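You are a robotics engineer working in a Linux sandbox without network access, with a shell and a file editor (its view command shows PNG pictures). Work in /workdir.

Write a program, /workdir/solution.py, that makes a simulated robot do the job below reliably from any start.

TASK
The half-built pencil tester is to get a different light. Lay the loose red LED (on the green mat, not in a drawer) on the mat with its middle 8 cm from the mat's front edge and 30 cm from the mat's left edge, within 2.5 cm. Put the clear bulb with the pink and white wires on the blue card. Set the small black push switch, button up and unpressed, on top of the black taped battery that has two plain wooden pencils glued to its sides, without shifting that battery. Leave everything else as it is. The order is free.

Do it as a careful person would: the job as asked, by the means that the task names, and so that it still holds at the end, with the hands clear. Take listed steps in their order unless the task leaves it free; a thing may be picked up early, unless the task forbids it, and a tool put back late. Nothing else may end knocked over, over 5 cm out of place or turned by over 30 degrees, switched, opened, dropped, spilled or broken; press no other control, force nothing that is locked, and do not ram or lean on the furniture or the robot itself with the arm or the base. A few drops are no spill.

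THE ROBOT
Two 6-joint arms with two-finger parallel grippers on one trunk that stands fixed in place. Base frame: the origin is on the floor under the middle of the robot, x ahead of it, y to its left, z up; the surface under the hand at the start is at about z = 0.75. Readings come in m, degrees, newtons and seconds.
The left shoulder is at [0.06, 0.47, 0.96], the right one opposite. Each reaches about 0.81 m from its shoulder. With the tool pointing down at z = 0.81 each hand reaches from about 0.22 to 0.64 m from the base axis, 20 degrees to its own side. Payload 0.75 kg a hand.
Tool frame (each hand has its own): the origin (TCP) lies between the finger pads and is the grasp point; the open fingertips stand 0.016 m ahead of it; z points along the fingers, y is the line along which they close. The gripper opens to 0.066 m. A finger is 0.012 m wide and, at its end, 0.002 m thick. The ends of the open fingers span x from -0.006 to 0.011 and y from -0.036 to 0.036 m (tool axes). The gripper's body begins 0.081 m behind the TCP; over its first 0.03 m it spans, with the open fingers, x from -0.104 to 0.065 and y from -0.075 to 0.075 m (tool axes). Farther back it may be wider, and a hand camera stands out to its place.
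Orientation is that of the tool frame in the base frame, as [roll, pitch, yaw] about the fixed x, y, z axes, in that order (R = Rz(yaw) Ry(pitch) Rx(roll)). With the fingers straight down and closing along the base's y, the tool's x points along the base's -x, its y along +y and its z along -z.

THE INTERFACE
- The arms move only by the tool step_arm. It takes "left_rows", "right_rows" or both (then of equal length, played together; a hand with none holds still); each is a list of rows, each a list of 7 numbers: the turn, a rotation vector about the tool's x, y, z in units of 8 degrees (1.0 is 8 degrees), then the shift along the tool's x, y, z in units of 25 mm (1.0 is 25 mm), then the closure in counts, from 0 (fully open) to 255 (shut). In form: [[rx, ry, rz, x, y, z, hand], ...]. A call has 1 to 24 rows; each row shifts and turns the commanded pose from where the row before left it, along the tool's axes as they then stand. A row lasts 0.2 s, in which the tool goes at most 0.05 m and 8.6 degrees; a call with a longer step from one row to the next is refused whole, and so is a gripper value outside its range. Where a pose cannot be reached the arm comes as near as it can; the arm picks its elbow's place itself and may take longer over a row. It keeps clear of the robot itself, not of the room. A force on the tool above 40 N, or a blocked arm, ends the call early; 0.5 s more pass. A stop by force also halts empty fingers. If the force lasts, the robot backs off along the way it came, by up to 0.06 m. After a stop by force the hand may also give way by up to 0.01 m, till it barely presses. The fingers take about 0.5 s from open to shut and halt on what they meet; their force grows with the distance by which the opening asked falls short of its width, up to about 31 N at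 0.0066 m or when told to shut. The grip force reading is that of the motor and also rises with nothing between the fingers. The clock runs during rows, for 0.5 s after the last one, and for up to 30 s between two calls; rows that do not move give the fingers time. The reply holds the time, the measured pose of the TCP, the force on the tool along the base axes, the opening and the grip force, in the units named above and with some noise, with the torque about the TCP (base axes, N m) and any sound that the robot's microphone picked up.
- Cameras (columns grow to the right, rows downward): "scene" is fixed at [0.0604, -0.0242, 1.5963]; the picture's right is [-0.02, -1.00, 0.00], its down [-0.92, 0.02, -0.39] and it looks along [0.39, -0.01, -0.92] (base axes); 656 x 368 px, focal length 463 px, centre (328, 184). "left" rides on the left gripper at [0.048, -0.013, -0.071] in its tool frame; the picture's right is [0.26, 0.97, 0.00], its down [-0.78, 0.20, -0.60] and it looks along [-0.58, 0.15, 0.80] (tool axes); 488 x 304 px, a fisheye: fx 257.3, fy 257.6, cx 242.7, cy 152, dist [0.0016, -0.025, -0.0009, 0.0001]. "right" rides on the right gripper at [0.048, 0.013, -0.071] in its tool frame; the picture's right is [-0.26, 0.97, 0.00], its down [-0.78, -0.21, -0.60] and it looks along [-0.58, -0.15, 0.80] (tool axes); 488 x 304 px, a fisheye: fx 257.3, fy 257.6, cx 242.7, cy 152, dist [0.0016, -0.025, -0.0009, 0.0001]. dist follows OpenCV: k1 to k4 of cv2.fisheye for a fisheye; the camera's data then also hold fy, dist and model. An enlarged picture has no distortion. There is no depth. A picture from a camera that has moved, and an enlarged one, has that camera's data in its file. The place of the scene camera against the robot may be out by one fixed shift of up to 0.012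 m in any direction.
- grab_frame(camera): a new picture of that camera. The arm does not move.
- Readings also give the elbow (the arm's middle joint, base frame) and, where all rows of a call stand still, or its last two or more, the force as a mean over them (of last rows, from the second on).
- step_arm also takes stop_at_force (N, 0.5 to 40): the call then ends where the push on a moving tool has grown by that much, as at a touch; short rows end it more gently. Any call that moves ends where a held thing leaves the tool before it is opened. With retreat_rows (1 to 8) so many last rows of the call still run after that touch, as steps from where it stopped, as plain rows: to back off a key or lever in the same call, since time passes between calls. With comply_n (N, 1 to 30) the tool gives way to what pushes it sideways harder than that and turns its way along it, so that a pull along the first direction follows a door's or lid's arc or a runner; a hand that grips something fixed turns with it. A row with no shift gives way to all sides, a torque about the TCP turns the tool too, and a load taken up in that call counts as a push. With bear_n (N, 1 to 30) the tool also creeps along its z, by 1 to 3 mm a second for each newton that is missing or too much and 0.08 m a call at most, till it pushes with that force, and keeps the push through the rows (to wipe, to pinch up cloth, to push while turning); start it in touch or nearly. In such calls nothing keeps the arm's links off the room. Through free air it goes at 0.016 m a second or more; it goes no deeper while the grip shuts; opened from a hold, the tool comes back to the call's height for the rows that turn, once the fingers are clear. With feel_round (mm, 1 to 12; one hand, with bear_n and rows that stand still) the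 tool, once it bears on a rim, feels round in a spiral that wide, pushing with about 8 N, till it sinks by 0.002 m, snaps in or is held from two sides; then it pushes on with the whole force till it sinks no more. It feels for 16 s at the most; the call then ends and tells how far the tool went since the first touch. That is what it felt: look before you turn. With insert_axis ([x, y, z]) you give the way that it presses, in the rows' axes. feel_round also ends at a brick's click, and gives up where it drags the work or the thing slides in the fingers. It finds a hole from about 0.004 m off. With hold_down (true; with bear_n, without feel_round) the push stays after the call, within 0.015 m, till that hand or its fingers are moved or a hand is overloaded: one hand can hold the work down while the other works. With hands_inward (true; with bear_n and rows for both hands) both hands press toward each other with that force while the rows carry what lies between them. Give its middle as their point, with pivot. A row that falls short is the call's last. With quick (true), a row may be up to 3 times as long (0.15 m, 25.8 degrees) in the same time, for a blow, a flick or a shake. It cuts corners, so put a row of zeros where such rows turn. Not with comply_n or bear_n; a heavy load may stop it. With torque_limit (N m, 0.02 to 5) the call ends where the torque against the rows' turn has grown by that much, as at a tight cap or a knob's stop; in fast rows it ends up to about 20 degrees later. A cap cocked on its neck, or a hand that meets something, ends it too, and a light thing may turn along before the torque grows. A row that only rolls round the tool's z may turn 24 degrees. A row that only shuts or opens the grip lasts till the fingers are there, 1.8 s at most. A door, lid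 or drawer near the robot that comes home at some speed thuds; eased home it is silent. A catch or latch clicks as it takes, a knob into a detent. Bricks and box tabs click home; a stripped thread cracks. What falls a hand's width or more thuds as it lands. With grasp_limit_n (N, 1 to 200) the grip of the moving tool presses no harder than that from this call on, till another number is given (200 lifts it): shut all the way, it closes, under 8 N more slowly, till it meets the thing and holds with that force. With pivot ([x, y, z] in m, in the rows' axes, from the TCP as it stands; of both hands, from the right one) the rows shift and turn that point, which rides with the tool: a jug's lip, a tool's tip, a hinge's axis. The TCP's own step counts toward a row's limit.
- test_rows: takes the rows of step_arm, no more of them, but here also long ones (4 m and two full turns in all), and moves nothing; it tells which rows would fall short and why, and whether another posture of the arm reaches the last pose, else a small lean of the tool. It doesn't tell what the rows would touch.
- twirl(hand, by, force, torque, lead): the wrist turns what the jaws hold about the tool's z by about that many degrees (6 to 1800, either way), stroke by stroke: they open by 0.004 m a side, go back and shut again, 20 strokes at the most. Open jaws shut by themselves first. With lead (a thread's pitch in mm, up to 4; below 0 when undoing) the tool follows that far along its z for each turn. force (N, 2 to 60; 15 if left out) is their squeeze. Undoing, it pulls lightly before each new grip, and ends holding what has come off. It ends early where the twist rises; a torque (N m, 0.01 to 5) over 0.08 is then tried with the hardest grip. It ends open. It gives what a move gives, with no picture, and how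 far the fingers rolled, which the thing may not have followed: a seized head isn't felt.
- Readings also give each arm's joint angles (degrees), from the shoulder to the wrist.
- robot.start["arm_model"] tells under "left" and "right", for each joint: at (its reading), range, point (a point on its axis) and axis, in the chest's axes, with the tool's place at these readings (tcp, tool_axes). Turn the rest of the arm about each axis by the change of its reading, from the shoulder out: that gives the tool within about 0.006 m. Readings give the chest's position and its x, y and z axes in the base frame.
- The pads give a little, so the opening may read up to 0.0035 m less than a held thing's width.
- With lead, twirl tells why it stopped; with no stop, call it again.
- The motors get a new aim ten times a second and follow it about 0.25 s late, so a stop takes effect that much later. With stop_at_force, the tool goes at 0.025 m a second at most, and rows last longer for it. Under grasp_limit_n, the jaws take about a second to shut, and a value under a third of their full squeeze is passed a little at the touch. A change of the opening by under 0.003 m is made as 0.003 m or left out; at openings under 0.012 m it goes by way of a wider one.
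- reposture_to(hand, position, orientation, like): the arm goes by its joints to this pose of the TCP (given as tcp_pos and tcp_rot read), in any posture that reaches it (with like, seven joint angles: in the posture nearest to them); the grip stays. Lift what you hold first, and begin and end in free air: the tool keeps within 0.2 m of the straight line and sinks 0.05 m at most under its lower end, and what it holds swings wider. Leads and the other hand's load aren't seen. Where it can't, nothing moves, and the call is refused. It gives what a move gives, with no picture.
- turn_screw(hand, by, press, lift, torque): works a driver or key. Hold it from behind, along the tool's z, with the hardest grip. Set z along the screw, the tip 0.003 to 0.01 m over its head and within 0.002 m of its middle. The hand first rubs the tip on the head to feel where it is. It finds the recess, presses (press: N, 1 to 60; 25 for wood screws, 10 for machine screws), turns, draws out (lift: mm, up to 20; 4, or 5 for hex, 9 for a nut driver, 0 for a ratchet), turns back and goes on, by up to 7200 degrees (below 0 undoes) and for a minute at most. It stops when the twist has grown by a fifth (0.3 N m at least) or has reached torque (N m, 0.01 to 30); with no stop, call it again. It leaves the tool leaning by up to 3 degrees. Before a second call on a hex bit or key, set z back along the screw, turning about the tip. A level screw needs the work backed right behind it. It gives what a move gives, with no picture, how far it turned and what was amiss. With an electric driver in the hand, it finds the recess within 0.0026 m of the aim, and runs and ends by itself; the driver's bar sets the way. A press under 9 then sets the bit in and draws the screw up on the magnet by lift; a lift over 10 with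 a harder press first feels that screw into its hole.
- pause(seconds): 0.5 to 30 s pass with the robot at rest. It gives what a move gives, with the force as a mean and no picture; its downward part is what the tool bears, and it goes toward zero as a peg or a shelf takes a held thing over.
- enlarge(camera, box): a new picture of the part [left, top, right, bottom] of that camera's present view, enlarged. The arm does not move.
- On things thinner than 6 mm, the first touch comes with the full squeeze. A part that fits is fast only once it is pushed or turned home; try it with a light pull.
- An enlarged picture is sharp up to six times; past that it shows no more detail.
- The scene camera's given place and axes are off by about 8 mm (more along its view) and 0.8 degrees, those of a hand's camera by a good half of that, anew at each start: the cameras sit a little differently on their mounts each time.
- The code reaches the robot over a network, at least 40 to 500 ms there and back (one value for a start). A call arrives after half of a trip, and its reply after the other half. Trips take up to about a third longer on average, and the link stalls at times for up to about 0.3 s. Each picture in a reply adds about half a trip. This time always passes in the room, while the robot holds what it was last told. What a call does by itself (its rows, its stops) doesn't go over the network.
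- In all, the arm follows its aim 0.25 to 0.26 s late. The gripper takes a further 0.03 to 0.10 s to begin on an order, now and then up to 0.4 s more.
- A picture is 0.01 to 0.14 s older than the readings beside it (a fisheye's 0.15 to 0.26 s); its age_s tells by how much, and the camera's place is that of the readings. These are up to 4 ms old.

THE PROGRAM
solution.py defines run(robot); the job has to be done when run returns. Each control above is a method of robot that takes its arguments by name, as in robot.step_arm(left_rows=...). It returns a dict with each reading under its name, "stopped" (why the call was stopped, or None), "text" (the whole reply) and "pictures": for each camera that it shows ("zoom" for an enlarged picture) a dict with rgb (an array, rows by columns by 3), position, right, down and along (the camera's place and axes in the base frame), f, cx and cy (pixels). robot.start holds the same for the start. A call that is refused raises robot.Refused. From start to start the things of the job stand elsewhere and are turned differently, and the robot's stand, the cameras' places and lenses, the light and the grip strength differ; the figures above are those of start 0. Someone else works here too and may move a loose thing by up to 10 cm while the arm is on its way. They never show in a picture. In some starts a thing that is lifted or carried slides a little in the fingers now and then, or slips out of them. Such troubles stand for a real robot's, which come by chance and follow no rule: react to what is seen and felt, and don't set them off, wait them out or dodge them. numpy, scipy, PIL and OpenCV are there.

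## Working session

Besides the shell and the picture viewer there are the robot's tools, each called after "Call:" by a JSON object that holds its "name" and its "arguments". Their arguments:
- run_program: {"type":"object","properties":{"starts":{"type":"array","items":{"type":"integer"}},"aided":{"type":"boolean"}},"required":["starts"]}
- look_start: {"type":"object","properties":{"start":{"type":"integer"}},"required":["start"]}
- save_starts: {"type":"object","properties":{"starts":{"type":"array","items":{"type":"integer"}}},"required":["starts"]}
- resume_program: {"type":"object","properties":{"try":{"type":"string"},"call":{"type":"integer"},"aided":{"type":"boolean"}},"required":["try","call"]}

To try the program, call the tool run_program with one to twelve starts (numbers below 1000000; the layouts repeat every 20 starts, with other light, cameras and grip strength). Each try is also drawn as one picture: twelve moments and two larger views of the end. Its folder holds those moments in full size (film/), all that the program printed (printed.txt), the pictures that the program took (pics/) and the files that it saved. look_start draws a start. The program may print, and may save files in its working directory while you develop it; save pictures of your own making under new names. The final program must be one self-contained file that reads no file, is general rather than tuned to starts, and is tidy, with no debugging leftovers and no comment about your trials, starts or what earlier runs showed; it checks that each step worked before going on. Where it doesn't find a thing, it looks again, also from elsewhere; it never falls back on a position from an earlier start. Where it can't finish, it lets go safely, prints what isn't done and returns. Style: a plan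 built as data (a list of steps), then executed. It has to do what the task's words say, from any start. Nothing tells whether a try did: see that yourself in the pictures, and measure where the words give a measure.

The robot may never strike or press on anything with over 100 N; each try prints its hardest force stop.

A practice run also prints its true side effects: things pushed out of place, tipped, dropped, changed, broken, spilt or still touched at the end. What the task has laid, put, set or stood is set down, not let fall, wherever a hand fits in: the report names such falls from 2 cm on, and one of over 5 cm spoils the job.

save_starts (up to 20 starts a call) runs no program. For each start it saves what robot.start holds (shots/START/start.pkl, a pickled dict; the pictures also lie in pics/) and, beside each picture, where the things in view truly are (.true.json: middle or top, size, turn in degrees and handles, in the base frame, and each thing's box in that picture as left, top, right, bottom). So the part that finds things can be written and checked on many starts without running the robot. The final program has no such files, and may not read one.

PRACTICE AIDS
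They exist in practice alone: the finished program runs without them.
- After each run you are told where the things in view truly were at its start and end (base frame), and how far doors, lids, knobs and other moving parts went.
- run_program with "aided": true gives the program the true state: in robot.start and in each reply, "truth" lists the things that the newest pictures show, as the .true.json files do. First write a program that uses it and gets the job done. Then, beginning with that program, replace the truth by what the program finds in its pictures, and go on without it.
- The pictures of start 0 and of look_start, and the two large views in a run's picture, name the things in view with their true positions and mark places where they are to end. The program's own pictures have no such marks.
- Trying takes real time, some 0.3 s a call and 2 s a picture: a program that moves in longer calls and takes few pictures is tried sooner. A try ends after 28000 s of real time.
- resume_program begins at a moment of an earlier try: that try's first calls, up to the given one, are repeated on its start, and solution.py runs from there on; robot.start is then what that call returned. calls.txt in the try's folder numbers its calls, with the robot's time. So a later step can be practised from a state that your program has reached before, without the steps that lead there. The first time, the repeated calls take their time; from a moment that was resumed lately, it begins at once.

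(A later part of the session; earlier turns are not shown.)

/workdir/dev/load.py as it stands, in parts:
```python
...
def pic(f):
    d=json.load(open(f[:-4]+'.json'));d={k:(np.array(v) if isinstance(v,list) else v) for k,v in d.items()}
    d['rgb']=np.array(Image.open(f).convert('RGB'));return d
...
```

View /workdir/v/a.png

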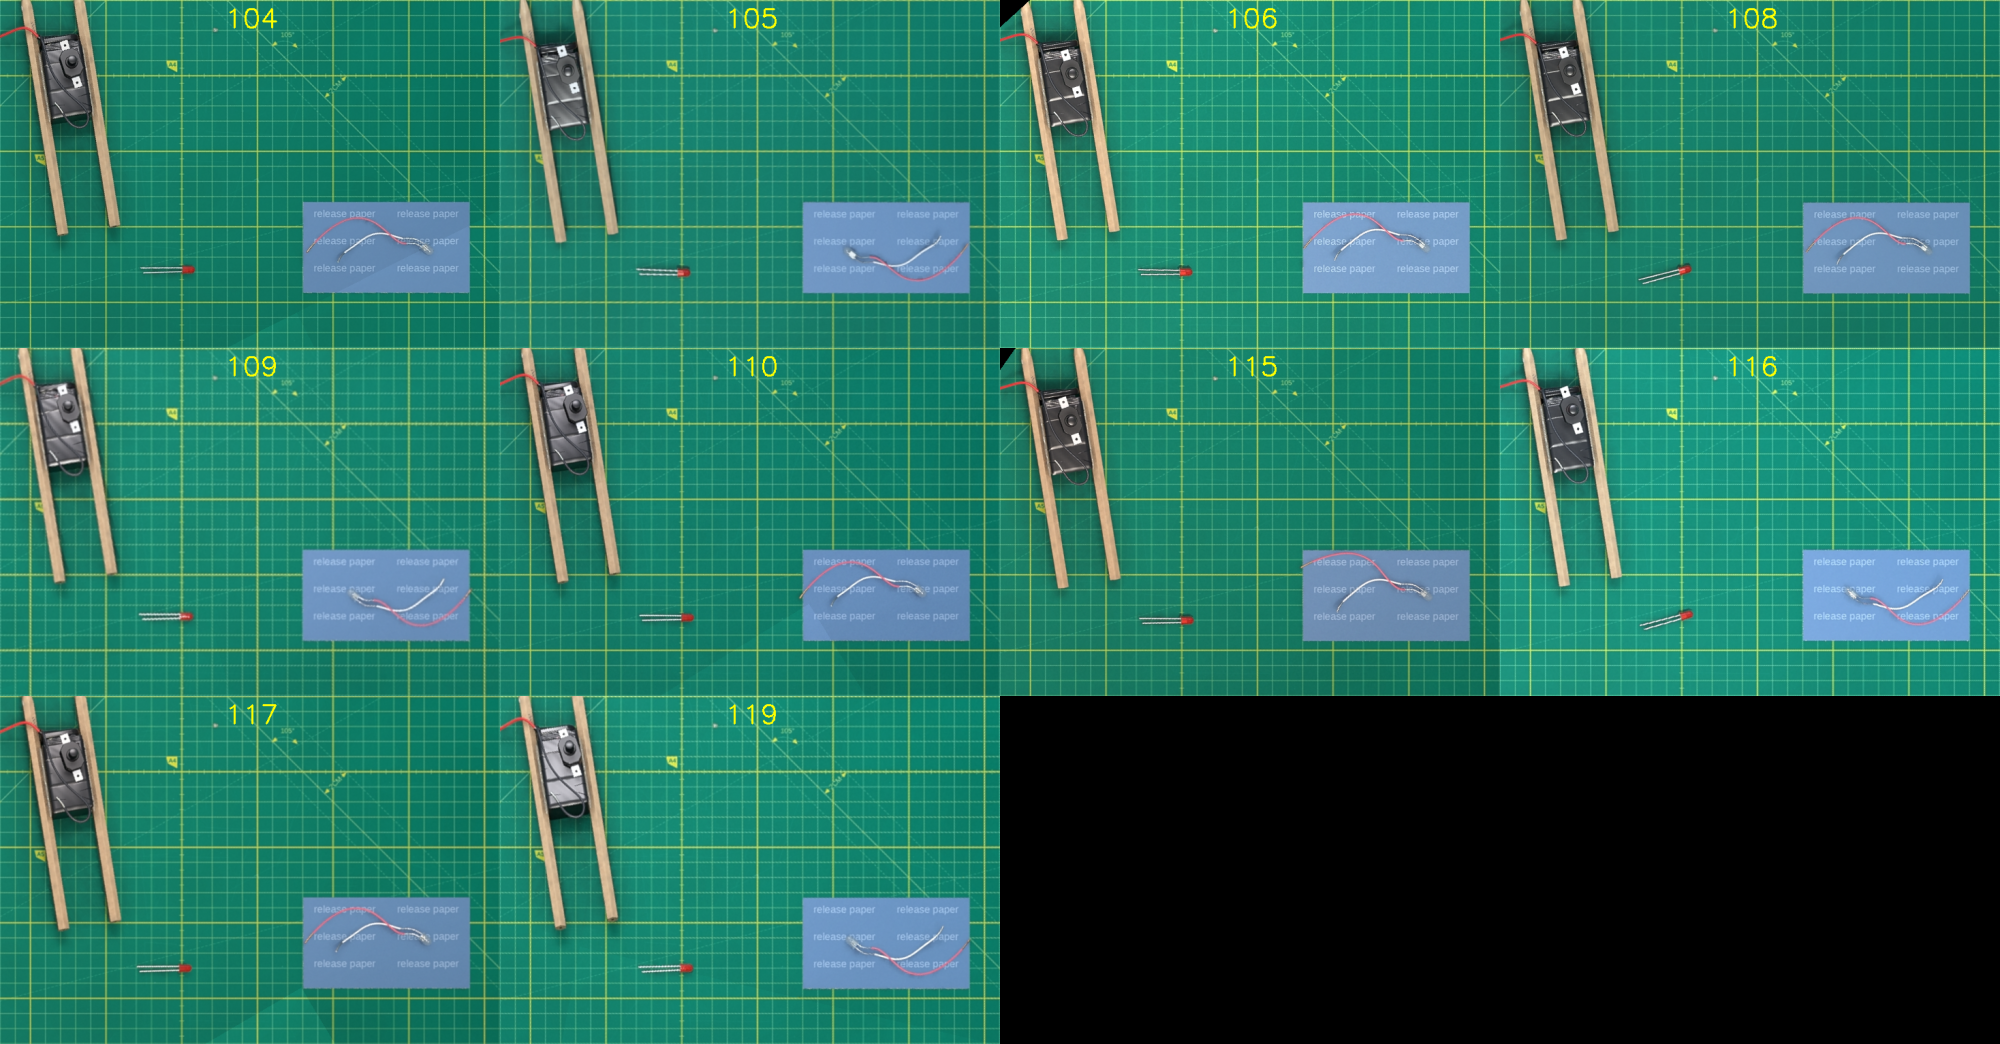

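```bash
cd /workdir; python3 - <<'E'
import sys,glob;sys.path.insert(0,'dev')
from load import *
import cv2
d='runs/027_start117'
fs=[f for f in sorted(glob.glob(d+'/pics/*.png')) if not os.path.basename(f).startswith('000')]
# runs of consecutive whole hand pictures = repeated landings
k=[os.path.basename(f).split('_')[1][:-4] for f in fs]
best=[(i,j) for i in range(len(k)) for j in [next((n for n in range(i,len(k)) if k[n]!=k[i]),len(k))] if k[i] in('left','right') and k[i-1]=='zoom' and j<len(k) and k[j]=='zoom' and pic(fs[j])['position'][2]>1.4 and pic(fs[i-1])['position'][2]<1.4]
print([(i,j-i,k[i]) for i,j in best])
ims=[]
for i,j in best[3:]:
    print(i,[np.round(pic(f)['position']*1000).tolist() for f in fs[i:j]][:5])
    ims.append(cv2.resize(cv2.imread(fs[i])[40:230,150:340],(380,380)))
cv2.imwrite('v/b.png',np.hstack(ims))
E
```

```text
[(19, 1, 'right'), (41, 8, 'right'), (70, 7, 'right'), (98, 7, 'left'), (126, 6, 'right'), (170, 2, 'left'), (193, 7, 'left')]
98 [[310.0, 281.0, 838.0], [309.0, 280.0, 850.0], [283.0, 204.0, 852.0], [274.0, 116.0, 853.0], [289.0, 38.0, 854.0]]
126 [[398.0, -72.0, 836.0], [400.0, -72.0, 848.0], [356.0, -42.0, 852.0], [307.0, -2.0, 850.0], [308.0, 2.0, 846.0]]
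170 [[276.0, -58.0, 840.0], [276.0, -58.0, 841.0]]
193 [[276.0, -57.0, 839.0], [274.0, -56.0, 847.0], [339.0, -20.0, 855.0], [384.0, 40.0, 868.0], [384.0, 41.0, 868.0]]
```

Call:
{"name": "run_program", "arguments": {"starts": [100,101,102,103,107,111,112,113,114,118]}}

```text
start 100: the program ran to its end; ended at 181 s after 159 calls; force stops 0; side effects: none; picture: runs/028_start100/film.png
truly, at the start (base frame, m): push switch middle [0.513, -0.117, 0.756], turned -63.0 degrees; taped battery middle [0.477, 0.023, 0.762], turned -81.0 degrees; release card middle [0.37, -0.19, 0.753], turned -90.0 degrees; led middle [0.368, 0.18, 0.756], turned -90.0 degrees; craft mat top [0.424, -0.045, 0.753], turned -90.0 degrees; glued pencil middle [0.46, 0.037, 0.762], turned 9.0 degrees; wire middle [0.469, 0.025, 0.772]; pencil middle [0.423, -0.29, 0.756], turned -2.0 degrees; wire middle [0.517, 0.109, 0.756]; wire middle [0.505, -0.203, 0.754]; glued pencil middle [0.464, 0.003, 0.762], turned 9.0 degrees; pencil middle [0.428, -0.32, 0.756], turned 2.0 degrees; battery clip middle [0.503, 0.027, 0.762], turned -81.0 degrees; craft mat middle [0.499, -0.045, 0.751], turned -90.0 degrees; finished pencil tester middle [0.491, 0.331, 0.762], turned -15.0 degrees; brass wool tin middle [0.47, -0.376, 0.766], turned -90.0 degrees
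truly, at the end (base frame, m): push switch middle [0.485, 0.02, 0.774], turned -161.0 degrees; taped battery middle [0.477, 0.023, 0.762], turned -81.0 degrees; wired led middle [0.368, -0.172, 0.756], turned 50.0 degrees; release card middle [0.37, -0.19, 0.753], turned -90.0 degrees; led middle [0.353, -0.045, 0.756], turned -75.0 degrees; craft mat top [0.424, -0.045, 0.753], turned -90.0 degrees; soldering iron middle [0.464, -0.557, 0.784], turned -90.0 degrees; beech block middle [0.453, 0.561, 0.754], turned -103.0 degrees; soldering iron stand middle [0.465, -0.54, 0.773], turned -90.0 degrees; acrylic bar middle [0.487, 0.544, 0.752], turned -88.0 degrees; brass wool tin middle [0.47, -0.376, 0.766], turned -90.0 degrees; pencil middle [0.428, -0.32, 0.756], turned 2.0 degrees; pencil middle [0.423, -0.29, 0.756], turned -2.0 degrees; tester button middle [0.489, 0.326, 0.777], slid to -0.0 (shut 0.0, open 0.002); finished pencil tester middle [0.491, 0.331, 0.762], turned -15.0 degrees; wire middle [0.36, -0.213, 0.754]
truly, parts that move: tester button slides from 0 (shut) to 2 (open) mm: -0 at the start, -0 to -0 on the way, -0 at the end; push switch button slides from 0 (shut) to 2 (open) mm: -0 at the start, -0 to -0 on the way, -0 at the end

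start 101: the program ran to its end; ended at 245 s after 208 calls; force stops 0; side effects: none; picture: runs/028_start101/film.png
truly, at the start (base frame, m): push switch middle [0.462, -0.056, 0.756], turned -58.0 degrees; taped battery middle [0.427, 0.073, 0.762], turned -81.0 degrees; release card middle [0.32, -0.14, 0.753], turned -90.0 degrees; led middle [0.322, 0.233, 0.756], turned -90.0 degrees; craft mat top [0.374, 0.005, 0.753], turned -90.0 degrees; pencil middle [0.373, -0.24, 0.756], turned -2.0 degrees; pencil middle [0.378, -0.27, 0.756], turned 2.0 degrees; wire middle [0.419, 0.075, 0.772]; glued pencil middle [0.41, 0.087, 0.762], turned 9.0 degrees; glued pencil middle [0.414, 0.053, 0.762], turned 9.0 degrees; craft mat middle [0.449, 0.005, 0.751], turned -90.0 degrees; battery clip middle [0.453, 0.077, 0.762], turned -81.0 degrees; wire middle [0.467, 0.159, 0.756]; brass wool tin middle [0.42, -0.326, 0.766], turned -90.0 degrees; tester button middle [0.439, 0.376, 0.777], slid to -0.0 (shut 0.0, open 0.002); finished pencil tester middle [0.441, 0.381, 0.762], turned -15.0 degrees
truly, at the end (base frame, m): push switch middle [0.439, 0.071, 0.774], turned 19.0 degrees; taped battery middle [0.428, 0.072, 0.762], turned -81.0 degrees; release card middle [0.32, -0.141, 0.753], turned -90.0 degrees; craft mat top [0.375, 0.004, 0.753], turned -90.0 degrees; soldering iron middle [0.414, -0.507, 0.784], turned -90.0 degrees; beech block middle [0.403, 0.611, 0.754], turned -103.0 degrees; soldering iron stand middle [0.415, -0.49, 0.773], turned -90.0 degrees; acrylic bar middle [0.437, 0.594, 0.752], turned -88.0 degrees; steel bar middle [0.471, 0.618, 0.752], turned -96.0 degrees; glass test dish middle [0.445, 0.72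, 0.765], turned -90.0 degrees; tester button middle [0.439, 0.376, 0.777], slid to -0.0 (shut 0.0, open 0.002); brass wool tin middle [0.42, -0.326, 0.766], turned -90.0 degrees; copper strip middle [0.505, 0.6, 0.751], turned -81.0 degrees; finished pencil tester middle [0.441, 0.381, 0.762], turned -15.0 degrees; pencil middle [0.378, -0.271, 0.756], turned 2.0 degrees; water beaker middle [0.44, 0.825, 0.796], turned -90.0 degrees
truly, parts that move: tester button slides from 0 (shut) to 2 (open) mm: -0 at the start, -0 to -0 on the way, -0 at the end; push switch button slides from 0 (shut) to 2 (open) mm: -0 at the start, -0 to -0 on the way, -0 at the end
Trying to set the push switch on the battery: the push switch is no longer where it was.

start 102: the program ran to its end; ended at 168 s after 170 calls; force stops 0; side effects: none; picture: runs/028_start102/film.png
truly, at the start (base frame, m): push switch middle [0.515, -0.122, 0.756], turned 20.0 degrees; taped battery middle [0.477, 0.023, 0.762], turned -81.0 degrees; release card middle [0.37, -0.19, 0.753], turned -90.0 degrees; led middle [0.38, 0.087, 0.756], turned -90.0 degrees; craft mat top [0.424, -0.045, 0.753], turned -90.0 degrees; wire middle [0.469, 0.025, 0.772]; glued pencil middle [0.46, 0.038, 0.762], turned 9.0 degrees; glued pencil middle [0.464, 0.003, 0.762], turned 9.0 degrees; pencil middle [0.423, -0.29, 0.756], turned -2.0 degrees; pencil middle [0.428, -0.32, 0.756], turned 2.0 degrees; battery clip middle [0.503, 0.027, 0.762], turned -81.0 degrees; wire middle [0.517, 0.109, 0.756]; brass wool tin middle [0.47, -0.376, 0.766], turned -90.0 degrees; craft mat middle [0.499, -0.045, 0.751], turned -90.0 degrees; finished pencil tester middle [0.491, 0.331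, 0.762], turned -15.0 degrees; wire middle [0.571, -0.129, 0.754]
truly, at the end (base frame, m): push switch middle [0.488, 0.019, 0.774], turned 32.0 degrees; taped battery middle [0.477, 0.023, 0.762], turned -81.0 degrees; release card middle [0.371, -0.19, 0.753], turned -90.0 degrees; led middle [0.353, -0.042, 0.756], turned -76.0 degrees; craft mat top [0.424, -0.045, 0.753], turned -90.0 degrees; soldering iron middle [0.464, -0.556, 0.784], turned -90.0 degrees; soldering iron stand middle [0.465, -0.54, 0.773], turned -90.0 degrees; brass wool tin middle [0.47, -0.376, 0.766], turned -90.0 degrees; pencil middle [0.428, -0.32, 0.756], turned 2.0 degrees; pencil middle [0.423, -0.29, 0.756], turned -2.0 degrees; wire middle [0.377, -0.173, 0.755]; wire middle [0.384, -0.165, 0.754]; glue gun trigger middle [0.654, -0.492, 0.765], slid to -0.0 (shut 0.0, open 0.01); solder reel middle [0.621, -0.658, 0.762], turned -70.0 degrees; hot glue gun middle [0.652, -0.475, 0.765], turned -128.0 degrees; silicone drip pad middle [0.655, -0.465, 0.751], turned -90.0 degrees
truly, parts that move: push switch button slides from 0 (shut) to 2 (open) mm: -0 at the start, -0 to -0 on the way, -0 at the end; shavings drawer slides from 0 (shut) to 48 (open) mm: -0 at the start, -0 to -0 on the way, -0 at the end; tester button slides from 0 (shut) to 2 (open) mm: -0 at the start, -0 to -0 on the way, -0 at the end; glue gun trigger slides from 0 (shut) to 10 (open) mm: -0 at the start, -0 to -0 on the way, -0 at the end

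start 103: the program ran to its end; ended at 278 s after 234 calls; force stops 0; side effects: none; picture: runs/028_start103/film.png
truly, at the start (base frame, m): push switch middle [0.534, -0.058, 0.756], turned -109.0 degrees; taped battery middle [0.477, 0.073, 0.762], turned -81.0 degrees; release card middle [0.37, -0.14, 0.753], turned -90.0 degrees; led middle [0.404, 0.222, 0.756], turned -90.0 degrees; craft mat top [0.424, 0.005, 0.753], turned -90.0 degrees; pencil middle [0.423, -0.24, 0.756], turned -2.0 degrees; wire middle [0.469, 0.075, 0.772]; glued pencil middle [0.46, 0.087, 0.762], turned 9.0 degrees; glued pencil middle [0.464, 0.053, 0.762], turned 9.0 degrees; pencil middle [0.428, -0.27, 0.756], turned 2.0 degrees; battery clip middle [0.503, 0.077, 0.762], turned -81.0 degrees; wire middle [0.517, 0.159, 0.756]; brass wool tin middle [0.47, -0.326, 0.766], turned -90.0 degrees; craft mat middle [0.499, 0.005, 0.751], turned -90.0 degrees; tester button middle [0.489, 0.376, 0.777], slid to -0.0 (shut 0.0, open 0.002); finished pencil tester middle [0.491, 0.381, 0.762], turned -15.0 degrees
truly, at the end (base frame, m): push switch middle [0.486, 0.071, 0.774], turned 9.0 degrees; taped battery middle [0.477, 0.073, 0.762], turned -81.0 degrees; release card middle [0.37, -0.14, 0.753], turned -90.0 degrees; craft mat top [0.424, 0.005, 0.753], turned -90.0 degrees; soldering iron middle [0.464, -0.507, 0.784], turned -90.0 degrees; beech block middle [0.453, 0.611, 0.754], turned -103.0 degrees; soldering iron stand middle [0.465, -0.49, 0.773], turned -90.0 degrees; acrylic bar middle [0.487, 0.594, 0.752], turned -88.0 degrees; steel bar middle [0.521, 0.618, 0.752], turned -96.0 degrees; glass test dish middle [0.495, 0.72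, 0.765], turned -90.0 degrees; tester button middle [0.489, 0.376, 0.777], slid to -0.0 (shut 0.0, open 0.002); brass wool tin middle [0.47, -0.326, 0.766], turned -90.0 degrees; finished pencil tester middle [0.491, 0.381, 0.762], turned -15.0 degrees; copper strip middle [0.555, 0.6, 0.751], turned -81.0 degrees; pencil middle [0.428, -0.27, 0.756], turned 2.0 degrees; pencil middle [0.423, -0.24, 0.756], turned -2.0 degrees
truly, parts that move: tester button slides from 0 (shut) to 2 (open) mm: -0 at the start, -0 to -0 on the way, -0 at the end; shavings drawer slides from 0 (shut) to 48 (open) mm: -0 at the start, -0 to -0 on the way, -0 at the end; push switch button slides from 0 (shut) to 2 (open) mm: -0 at the start, -0 to -0 on the way, -0 at the end; glue gun trigger slides from 0 (shut) to 10 (open) mm: -0 at the start, -0 to -0 on the way, -0 at the end
Trying to set the push switch on the battery: the push switch is no longer where it was.

start 107: the program ran to its end; ended at 365 s after 294 calls; force stops 0; side effects: none; picture: runs/028_start107/film.png
truly, at the start (base frame, m): push switch middle [0.511, -0.064, 0.756], turned -149.0 degrees; taped battery middle [0.477, 0.073, 0.762], turned -81.0 degrees; release card middle [0.37, -0.14, 0.753], turned -90.0 degrees; led middle [0.37, 0.268, 0.756], turned -90.0 degrees; craft mat top [0.424, 0.005, 0.753], turned -90.0 degrees; wire middle [0.469, 0.075, 0.772]; glued pencil middle [0.46, 0.087, 0.762], turned 9.0 degrees; glued pencil middle [0.464, 0.053, 0.762], turned 9.0 degrees; battery clip middle [0.503, 0.077, 0.762], turned -81.0 degrees; wire middle [0.517, 0.159, 0.756]; craft mat middle [0.499, 0.005, 0.751], turned -90.0 degrees; tester button middle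 [0.489, 0.376, 0.777], slid to -0.0 (shut 0.0, open 0.002); pencil middle [0.423, -0.24, 0.756], turned -2.0 degrees; pencil middle [0.428, -0.27, 0.756], turned 2.0 degrees; finished pencil tester middle [0.491, 0.381, 0.762], turned -15.0 degrees; brass wool tin middle [0.47, -0.326, 0.766], turned -90.0 degrees
truly, at the end (base frame, m): push switch middle [0.484, 0.069, 0.774], turned -171.0 degrees; taped battery middle [0.476, 0.073, 0.762], turned -81.0 degrees; release card middle [0.37, -0.14, 0.753], turned -90.0 degrees; craft mat top [0.423, 0.005, 0.753], turned -90.0 degrees; soldering iron middle [0.464, -0.507, 0.784], turned -90.0 degrees; beech block middle [0.453, 0.611, 0.754], turned -103.0 degrees; soldering iron stand middle [0.465, -0.49, 0.773], turned -90.0 degrees; acrylic bar middle [0.487, 0.594, 0.752], turned -88.0 degrees; steel bar middle [0.521, 0.618, 0.752], turned -96.0 degrees; tester button middle [0.489, 0.376, 0.777], slid to -0.0 (shut 0.0, open 0.002); brass wool tin middle [0.47, -0.326, 0.766], turned -90.0 degrees; glass test dish middle [0.495, 0.72, 0.765], turned -90.0 degrees; finished pencil tester middle [0.491, 0.381, 0.762], turned -15.0 degrees; copper strip middle [0.555, 0.6, 0.751], turned -81.0 degrees; pencil middle [0.428, -0.27, 0.756], turned 2.0 degrees; pencil middle [0.423, -0.24, 0.756], turned -2.0 degrees
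truly, parts that move: tester button slides from 0 (shut) to 2 (open) mm: -0 at the start, -0 to -0 on the way, -0 at the end; shavings drawer slides from 0 (shut) to 48 (open) mm: -0 at the start, -0 to -0 on the way, -0 at the end; push switch button slides from 0 (shut) to 2 (open) mm: -0 at the start, -0 to -0 on the way, -0 at the end; glue gun trigger slides from 0 (shut) to 10 (open) mm: -0 at the start, -0 to -0 on the way, -0 at the end

start 111: the program ran to its end; ended at 286 s after 228 calls; force stops 0; side effects: none; picture: runs/028_start111/film.png
truly, at the start (base frame, m): push switch middle [0.458, -0.03, 0.756], turned 101.0 degrees; taped battery middle [0.427, 0.123, 0.762], turned -81.0 degrees; release card middle [0.32, -0.09, 0.753], turned -90.0 degrees; led middle [0.358, 0.208, 0.756], turned -90.0 degrees; craft mat top [0.374, 0.055, 0.753], turned -90.0 degrees; wire middle [0.419, 0.125, 0.772]; glued pencil middle [0.41, 0.137, 0.762], turned 9.0 degrees; wire middle [0.467, 0.209, 0.756]; battery clip middle [0.453, 0.127, 0.762], turned -81.0 degrees; glued pencil middle [0.414, 0.103, 0.762], turned 9.0 degrees; pencil middle [0.373, -0.19, 0.756], turned -2.0 degrees; craft mat middle [0.449, 0.055, 0.751], turned -90.0 degrees; pencil middle [0.378, -0.22, 0.756], turned 2.0 degrees; wire middle [0.456, 0.028, 0.754]; wire middle [0.467, 0.027, 0.756]; tester button middle [0.439, 0.426, 0.777], slid to -0.0 (shut 0.0, open 0.002)
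truly, at the end (base frame, m): push switch middle [0.438, 0.121, 0.774], turned -160.0 degrees; taped battery middle [0.427, 0.123, 0.762], turned -81.0 degrees; release card middle [0.32, -0.09, 0.753], turned -90.0 degrees; craft mat top [0.374, 0.055, 0.753], turned -90.0 degrees; soldering iron middle [0.414, -0.457, 0.784], turned -90.0 degrees; soldering iron stand middle [0.415, -0.44, 0.773], turned -90.0 degrees; beech block middle [0.403, 0.661, 0.754], turned -103.0 degrees; acrylic bar middle [0.437, 0.644, 0.752], turned -88.0 degrees; tester button middle [0.439, 0.426, 0.777], slid to -0.0 (shut 0.0, open 0.002); finished pencil tester middle [0.441, 0.431, 0.762], turned -15.0 degrees; steel bar middle [0.471, 0.668, 0.752], turned -96.0 degrees; copper strip middle [0.505, 0.65, 0.751], turned -81.0 degrees; glass test dish middle [0.445, 0.77, 0.765], turned -90.0 degrees; brass wool tin middle [0.42, -0.276, 0.766], turned -90.0 degrees; solder reel middle [0.571, -0.559, 0.762], turned -70.0 degrees; pencil middle [0.378, -0.22, 0.756], turned 2.0 degrees
truly, parts that move: tester button slides from 0 (shut) to 2 (open) mm: -0 at the start, -0 to -0 on the way, -0 at the end; shavings drawer slides from 0 (shut) to 48 (open) mm: -0 at the start, -0 to -0 on the way, -0 at the end; push switch button slides from 0 (shut) to 2 (open) mm: -0 at the start, -0 to -0 on the way, -0 at the end

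start 112: the program ran to its end; ended at 219 s after 162 calls; force stops 0; side effects: none; picture: runs/028_start112/film.png
truly, at the start (base frame, m): push switch middle [0.484, 0.042, 0.756], turned -109.0 degrees; taped battery middle [0.427, 0.173, 0.762], turned -81.0 degrees; release card middle [0.32, -0.04, 0.753], turned -90.0 degrees; led middle [0.316, 0.282, 0.756], turned -90.0 degrees; craft mat top [0.374, 0.105, 0.753], turned -90.0 degrees; finished pencil tester middle [0.441, 0.481, 0.762], turned -15.0 degrees; wire middle [0.467, 0.259, 0.756]; battery meter middle [0.57, 0.485, 0.762], turned -98.0 degrees; glued pencil middle [0.41, 0.187, 0.762], turned 9.0 degrees; wire middle [0.419, 0.175, 0.772]; battery clip middle [0.453, 0.177, 0.762], turned -81.0 degrees; pencil middle [0.373, -0.14, 0.756], turned -2.0 degrees; glued pencil middle [0.414, 0.153, 0.762], turned 9.0 degrees; pencil middle [0.378, -0.17, 0.756], turned 2.0 degrees; electric pencil sharpener middle [0.595, 0.6, 0.798], turned -90.0 degrees; block battery middle [0.685, 0.445, 0.774], turned -78.0 degrees
truly, at the end (base frame, m): push switch middle [0.435, 0.17, 0.774], turned -163.0 degrees; taped battery middle [0.427, 0.173, 0.762], turned -81.0 degrees; release card middle [0.32, -0.04, 0.753], turned -90.0 degrees; led middle [0.304, 0.106, 0.756], turned -90.0 degrees; craft mat top [0.374, 0.105, 0.753], turned -90.0 degrees; soldering iron middle [0.414, -0.407, 0.784], turned -90.0 degrees; soldering iron stand middle [0.415, -0.39, 0.773], turned -90.0 degrees; solder reel middle [0.571, -0.509, 0.762], turned -70.0 degrees; pliers middle [0.407, -0.801, 0.758], turned -90.0 degrees; soldering iron cord middle [0.574, -0.619, 0.76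]; brass wool tin middle [0.42, -0.226, 0.766], turned -90.0 degrees; glue gun cord middle [0.6, -0.495, 0.757]; wire middle [0.467, 0.259, 0.756]; pencil middle [0.378, -0.17, 0.756], turned 2.0 degrees; hot-melt stick middle [0.516, -0.785, 0.753], turned -89.0 degrees; hot-melt stick middle [0.503, -0.801, 0.753], turned -86.0 degrees
truly, parts that move: push switch button slides from 0 (shut) to 2 (open) mm: -0 at the start, -0 to -0 on the way, -0 at the end; shavings drawer slides from 0 (shut) to 48 (open) mm: -0 at the start, -0 to -0 on the way, -0 at the end; glue gun trigger slides from 0 (shut) to 10 (open) mm: -0 at the start, -0 to -0 on the way, -0 at the end

start 113: the program ran to its end; ended at 215 s after 161 calls; force stops 0; side effects: none; picture: runs/028_start113/film.png
truly, at the start (base frame, m): push switch middle [0.502, -0.104, 0.756], turned -163.0 degrees; taped battery middle [0.477, 0.023, 0.762], turned -81.0 degrees; release card middle [0.37, -0.19, 0.753], turned -90.0 degrees; led middle [0.346, 0.141, 0.756], turned -90.0 degrees; craft mat top [0.424, -0.045, 0.753], turned -90.0 degrees; pencil middle [0.423, -0.29, 0.756], turned -2.0 degrees; pencil middle [0.428, -0.32, 0.756], turned 2.0 degrees; wire middle [0.469, 0.025, 0.772]; glued pencil middle [0.46, 0.037, 0.762], turned 9.0 degrees; brass wool tin middle [0.47, -0.376, 0.766], turned -90.0 degrees; glued pencil middle [0.464, 0.003, 0.762], turned 9.0 degrees; craft mat middle [0.499, -0.045, 0.751], turned -90.0 degrees; battery clip middle [0.503, 0.027, 0.762], turned -81.0 degrees; wire middle [0.517, 0.109, 0.756]; finished pencil tester middle [0.491, 0.331, 0.762], turned -15.0 degrees; soldering iron stand middle [0.465, -0.54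, 0.773], turned -90.0 degrees
truly, at the end (base frame, m): push switch middle [0.487, 0.02, 0.774], turned -161.0 degrees; taped battery middle [0.477, 0.023, 0.762], turned -81.0 degrees; wired led middle [0.374, -0.205, 0.756], turned -130.0 degrees; release card middle [0.37, -0.19, 0.753], turned -90.0 degrees; led middle [0.353, -0.044, 0.756], turned 165.0 degrees; craft mat top [0.424, -0.045, 0.753], turned -90.0 degrees; soldering iron middle [0.464, -0.557, 0.784], turned -90.0 degrees; beech block middle [0.453, 0.561, 0.754], turned -103.0 degrees; soldering iron stand middle [0.465, -0.54, 0.773], turned -90.0 degrees; acrylic bar middle [0.487, 0.544, 0.752], turned -88.0 degrees; brass wool tin middle [0.47, -0.376, 0.766], turned -90.0 degrees; pencil middle [0.428, -0.32, 0.756], turned 2.0 degrees; steel bar middle [0.521, 0.568, 0.752], turned -96.0 degrees; pencil middle [0.423, -0.29, 0.756], turned -2.0 degrees; copper strip middle [0.555, 0.55, 0.751], turned -81.0 degrees; finished pencil tester middle [0.491, 0.331, 0.762], turned -15.0 degrees
truly, parts that move: push switch button slides from 0 (shut) to 2 (open) mm: -0 at the start, -0 to -0 on the way, -0 at the end; tester button slides from 0 (shut) to 2 (open) mm: -0 at the start, -0 to -0 on the way, -0 at the end

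start 114: the program ran to its end; ended at 359 s after 330 calls; force stops 0; side effects: none; picture: runs/028_start114/film.png
truly, at the start (base frame, m): push switch middle [0.46, -0.054, 0.756], turned 53.0 degrees; taped battery middle [0.427, 0.073, 0.762], turned -81.0 degrees; wired led middle [0.471, -0.004, 0.756], turned -34.0 degrees; release card middle [0.32, -0.14, 0.753], turned -90.0 degrees; led middle [0.335, 0.287, 0.756], turned -90.0 degrees; craft mat top [0.374, 0.005, 0.753], turned -90.0 degrees; wire middle [0.467, 0.159, 0.756]; tester button middle [0.439, 0.376, 0.777], slid to -0.0 (shut 0.0, open 0.002); wire middle [0.419, 0.075, 0.772]; glued pencil middle [0.41, 0.087, 0.762], turned 9.0 degrees; finished pencil tester middle [0.441, 0.381, 0.762], turned -15.0 degrees; battery clip middle [0.453, 0.077, 0.762], turned -81.0 degrees; glued pencil middle [0.414, 0.053, 0.762], turned 9.0 degrees; pencil middle [0.373, -0.24, 0.756], turned -2.0 degrees; push switch button middle [0.46, -0.054, 0.762], slid to -0.0 (shut 0.0, open 0.002); pencil middle [0.378, -0.27, 0.756], turned 2.0 degrees
truly, at the end (base frame, m): push switch middle [0.441, 0.069, 0.774], turned 18.0 degrees; taped battery middle [0.429, 0.072, 0.762], turned -81.0 degrees; wired led middle [0.319, -0.123, 0.756], turned 50.0 degrees; release card middle [0.321, -0.14, 0.753], turned -90.0 degrees; craft mat top [0.376, 0.005, 0.753], turned -90.0 degrees; soldering iron middle [0.414, -0.507, 0.784], turned -90.0 degrees; beech block middle [0.403, 0.611, 0.754], turned -103.0 degrees; soldering iron stand middle [0.415, -0.49, 0.773], turned -90.0 degrees; finished pencil tester middle [0.441, 0.381, 0.762], turned -15.0 degrees; glass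 test dish middle [0.445, 0.72, 0.765], turned -90.0 degrees; brass wool tin middle [0.42, -0.326, 0.766], turned -90.0 degrees; pencil middle [0.378, -0.27, 0.756], turned 2.0 degrees; pencil middle [0.374, -0.24, 0.756], turned -2.0 degrees; water beaker middle [0.44, 0.825, 0.796], turned -90.0 degrees; electric pencil sharpener middle [0.595, 0.5, 0.798], turned -90.0 degrees; shavings drawer middle [0.58, 0.5, 0.764], slid to -0.0 (shut 0.0, open 0.048)
truly, parts that move: tester button slides from 0 (shut) to 2 (open) mm: -0 at the start, -0 to -0 on the way, -0 at the end; push switch button slides from 0 (shut) to 2 (open) mm: -0 at the start, -0 to -0 on the way, -0 at the end; shavings drawer slides from 0 (shut) to 48 (open) mm: -0 at the start, -0 to -0 on the way, -0 at the end; glue gun trigger slides from 0 (shut) to 10 (open) mm: -0 at the start, -0 to -0 on the way, -0 at the end
Trying to set the push switch on the battery: the push switch is no longer where it was.

start 118: the program ran to its end; ended at 233 s after 169 calls; force stops 0; side effects: none; picture: runs/028_start118/film.png
truly, at the start (base frame, m): push switch middle [0.534, -0.108, 0.756], turned -109.0 degrees; taped battery middle [0.477, 0.023, 0.762], turned -81.0 degrees; release card middle [0.37, -0.19, 0.753], turned -90.0 degrees; led middle [0.341, 0.061, 0.756], turned -90.0 degrees; craft mat top [0.424, -0.045, 0.753], turned -90.0 degrees; glued pencil middle [0.46, 0.037, 0.762], turned 9.0 degrees; wire middle [0.469, 0.025, 0.772]; wire middle [0.517, 0.109, 0.756]; glued pencil middle [0.464, 0.003, 0.762], turned 9.0 degrees; battery clip middle [0.503, 0.027, 0.762], turned -81.0 degrees; craft mat middle [0.499, -0.045, 0.751], turned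 -90.0 degrees; pencil middle [0.423, -0.29, 0.756], turned -2.0 degrees; tester button middle [0.489, 0.326, 0.777], slid to -0.0 (shut 0.0, open 0.002); pencil middle [0.428, -0.32, 0.756], turned 2.0 degrees; finished pencil tester middle [0.491, 0.331, 0.762], turned -15.0 degrees; brass wool tin middle [0.47, -0.376, 0.766], turned -90.0 degrees
truly, at the end (base frame, m): push switch middle [0.488, 0.019, 0.774], turned -162.0 degrees; taped battery middle [0.477, 0.023, 0.762], turned -81.0 degrees; release card middle [0.37, -0.19, 0.753], turned -90.0 degrees; led middle [0.355, -0.044, 0.756], turned -90.0 degrees; craft mat top [0.424, -0.045, 0.753], turned -90.0 degrees; soldering iron middle [0.464, -0.557, 0.784], turned -90.0 degrees; beech block middle [0.453, 0.561, 0.754], turned -103.0 degrees; soldering iron stand middle [0.465, -0.54, 0.773], turned -90.0 degrees; brass wool tin middle [0.47, -0.376, 0.766], turned -90.0 degrees; pencil middle [0.428, -0.32, 0.756], turned 2.0 degrees; glass test dish middle [0.495, 0.67, 0.765], turned -90.0 degrees; pencil middle [0.423, -0.29, 0.756], turned -2.0 degrees; water beaker middle [0.49, 0.775, 0.796], turned -90.0 degrees; finished pencil tester middle [0.491, 0.331, 0.762], turned -15.0 degrees; wire middle [0.359, -0.214, 0.754]; wire middle [0.367, -0.206, 0.755]
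truly, parts that move: tester button slides from 0 (shut) to 2 (open) mm: -0 at the start, -0 to -0 on the way, -0 at the end; push switch button slides from 0 (shut) to 2 (open) mm: -0 at the start, -0 to -0 on the way, -0 at the end
```

```bash
cd /workdir && md5sum solution.py && python3 dev/final.py 028
```

```text
96ed22fa3375fb273dd5916dd5f67f09  solution.py
028_start100 LED front 80 left 300 mm; bulb head on card [23.9  0.4] battery [ 202.8 -232. ]
028_start101 LED front 79 left 301 mm; bulb head on card [21.1  7.4] battery [ 202.8 -232. ]
028_start102 LED front 79 left 297 mm; bulb head on card [-22.9  -2.7] battery [ 202.8 -232.4]
028_start103 LED front 80 left 300 mm; bulb head on card [-18.9  -3.4] battery [ 202.4 -232.6]
028_start107 LED front 80 left 299 mm; bulb head on card [21.2  0. ] battery [ 201.8 -231.6]
028_start111 LED front 81 left 297 mm; bulb head on card [-22.4  -1.7] battery [ 203.2 -232.6]
028_start112 LED front 80 left 299 mm; bulb head on card [19.8  3.8] battery [ 203.4 -232.4]
028_start113 LED front 80 left 299 mm; bulb head on card [-22.3  -2.2] battery [ 202.8 -232. ]
028_start114 LED front 80 left 299 mm; bulb head on card [22.8  0.4] battery [ 202.8 -232.6]
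028_start118 LED front 81 left 300 mm; bulb head on card [22.5  0.2] battery [ 203.2 -232.4]
```

View /workdir/v/a.png

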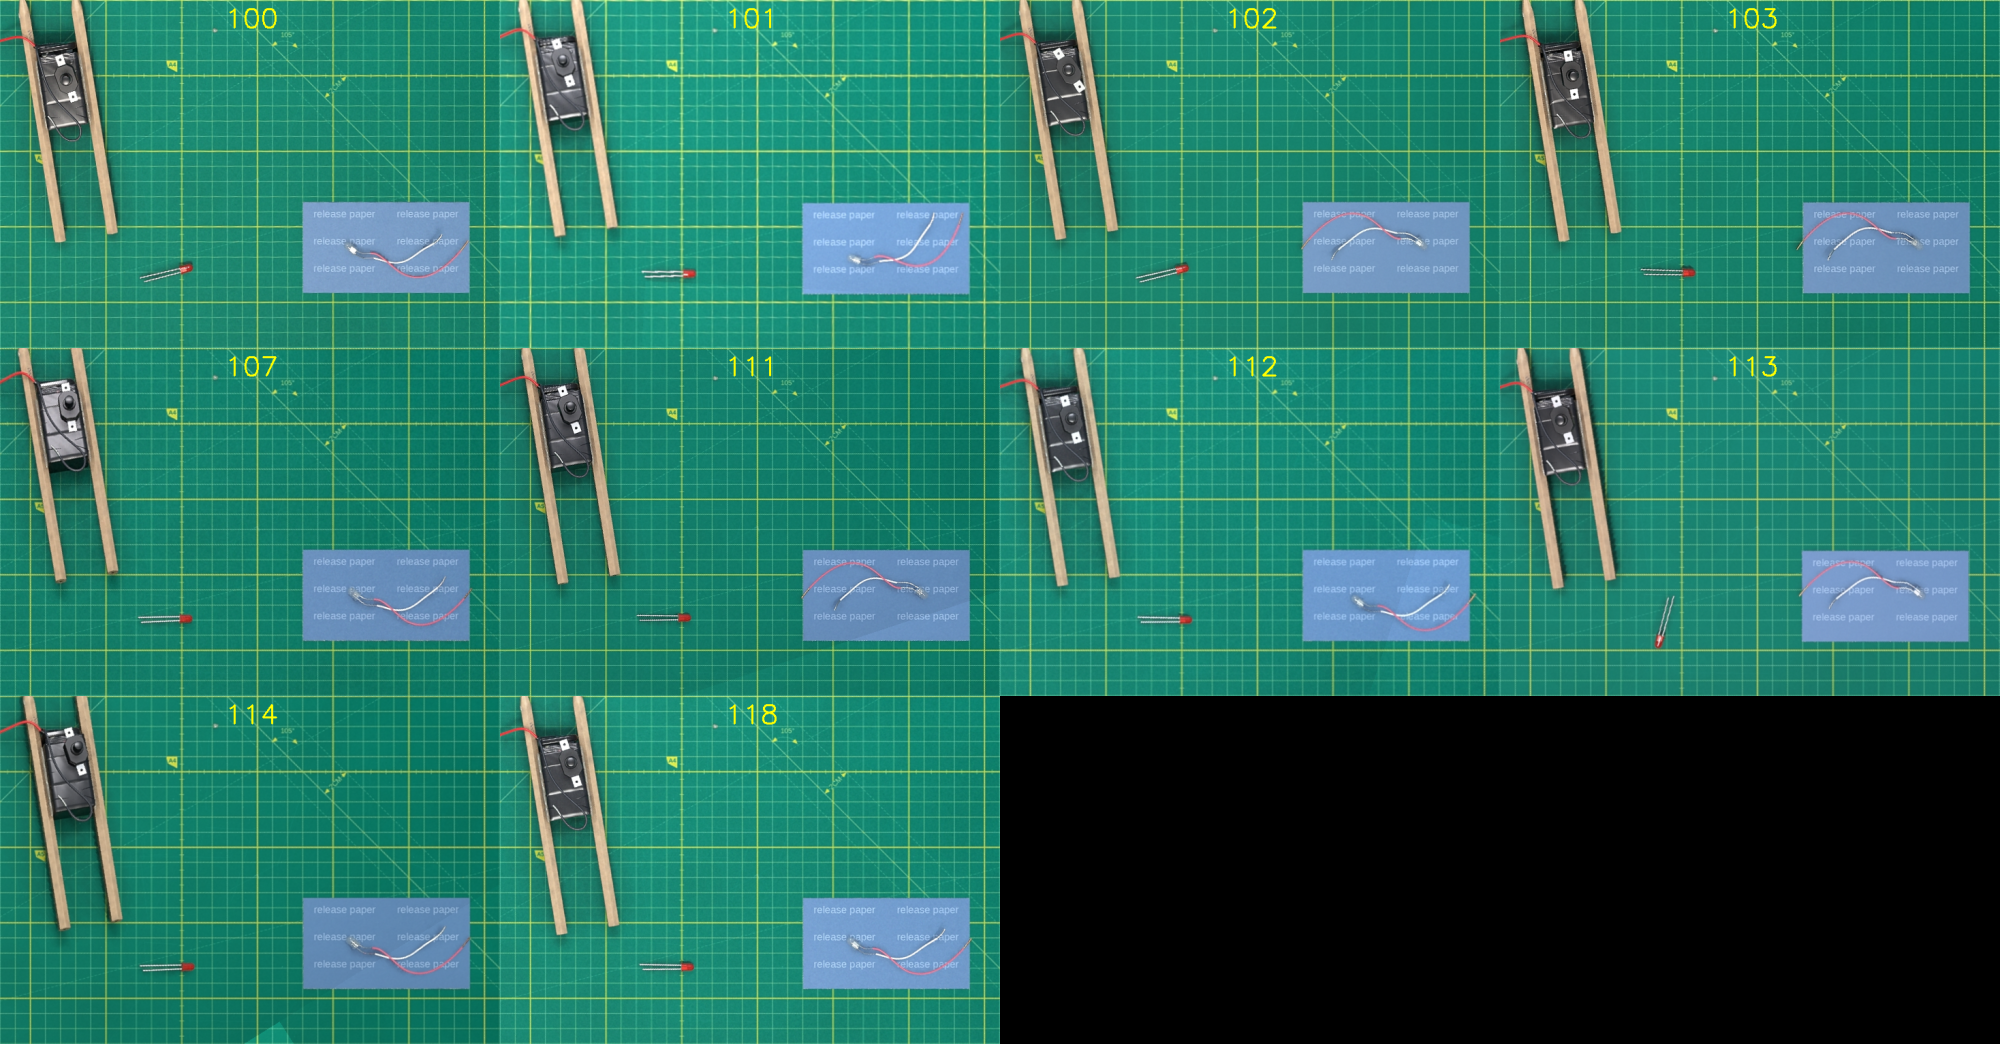

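View /workdir/v/b.png

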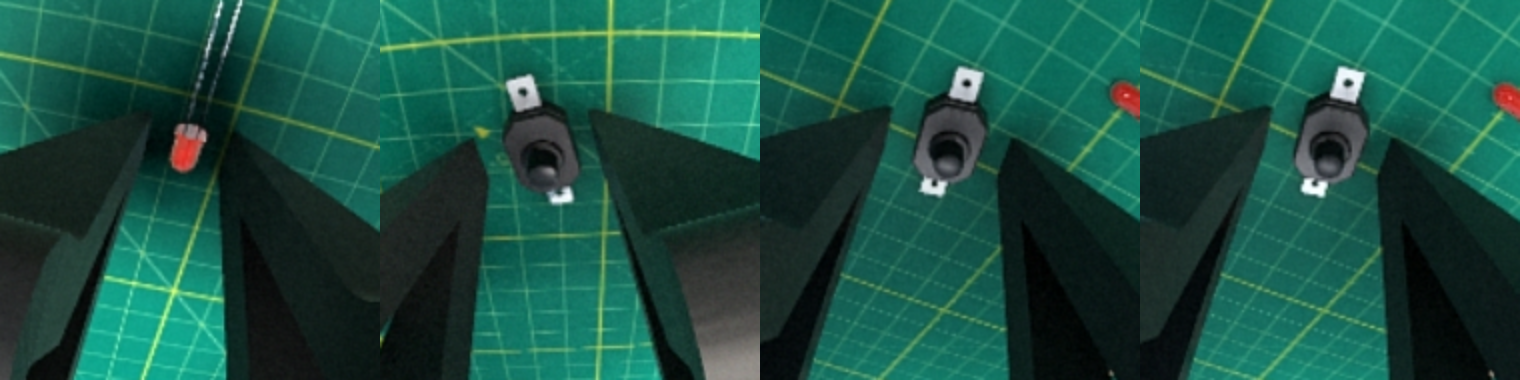

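```bash
cd /workdir && python3 -m py_compile solution.py && wc -l solution.py && grep -nE '^(import|from) ' solution.py; echo '--- file access / aids / leftovers:'; grep -nEi '\bopen\(|np\.load|pickle|imread|imwrite|truth|TODO|debug|start ?[0-9]+|trial' solution.py; echo '--- end'; md5sum solution.py
```

```text
1339 solution.py
7:from contextlib import suppress
8:from dataclasses import dataclass
9:from itertools import product
11:import cv2
12:import numpy as np
13:from scipy import ndimage
14:from scipy.spatial.transform import Rotation
--- file access / aids / leftovers:
--- end
96ed22fa3375fb273dd5916dd5f67f09  solution.py
```

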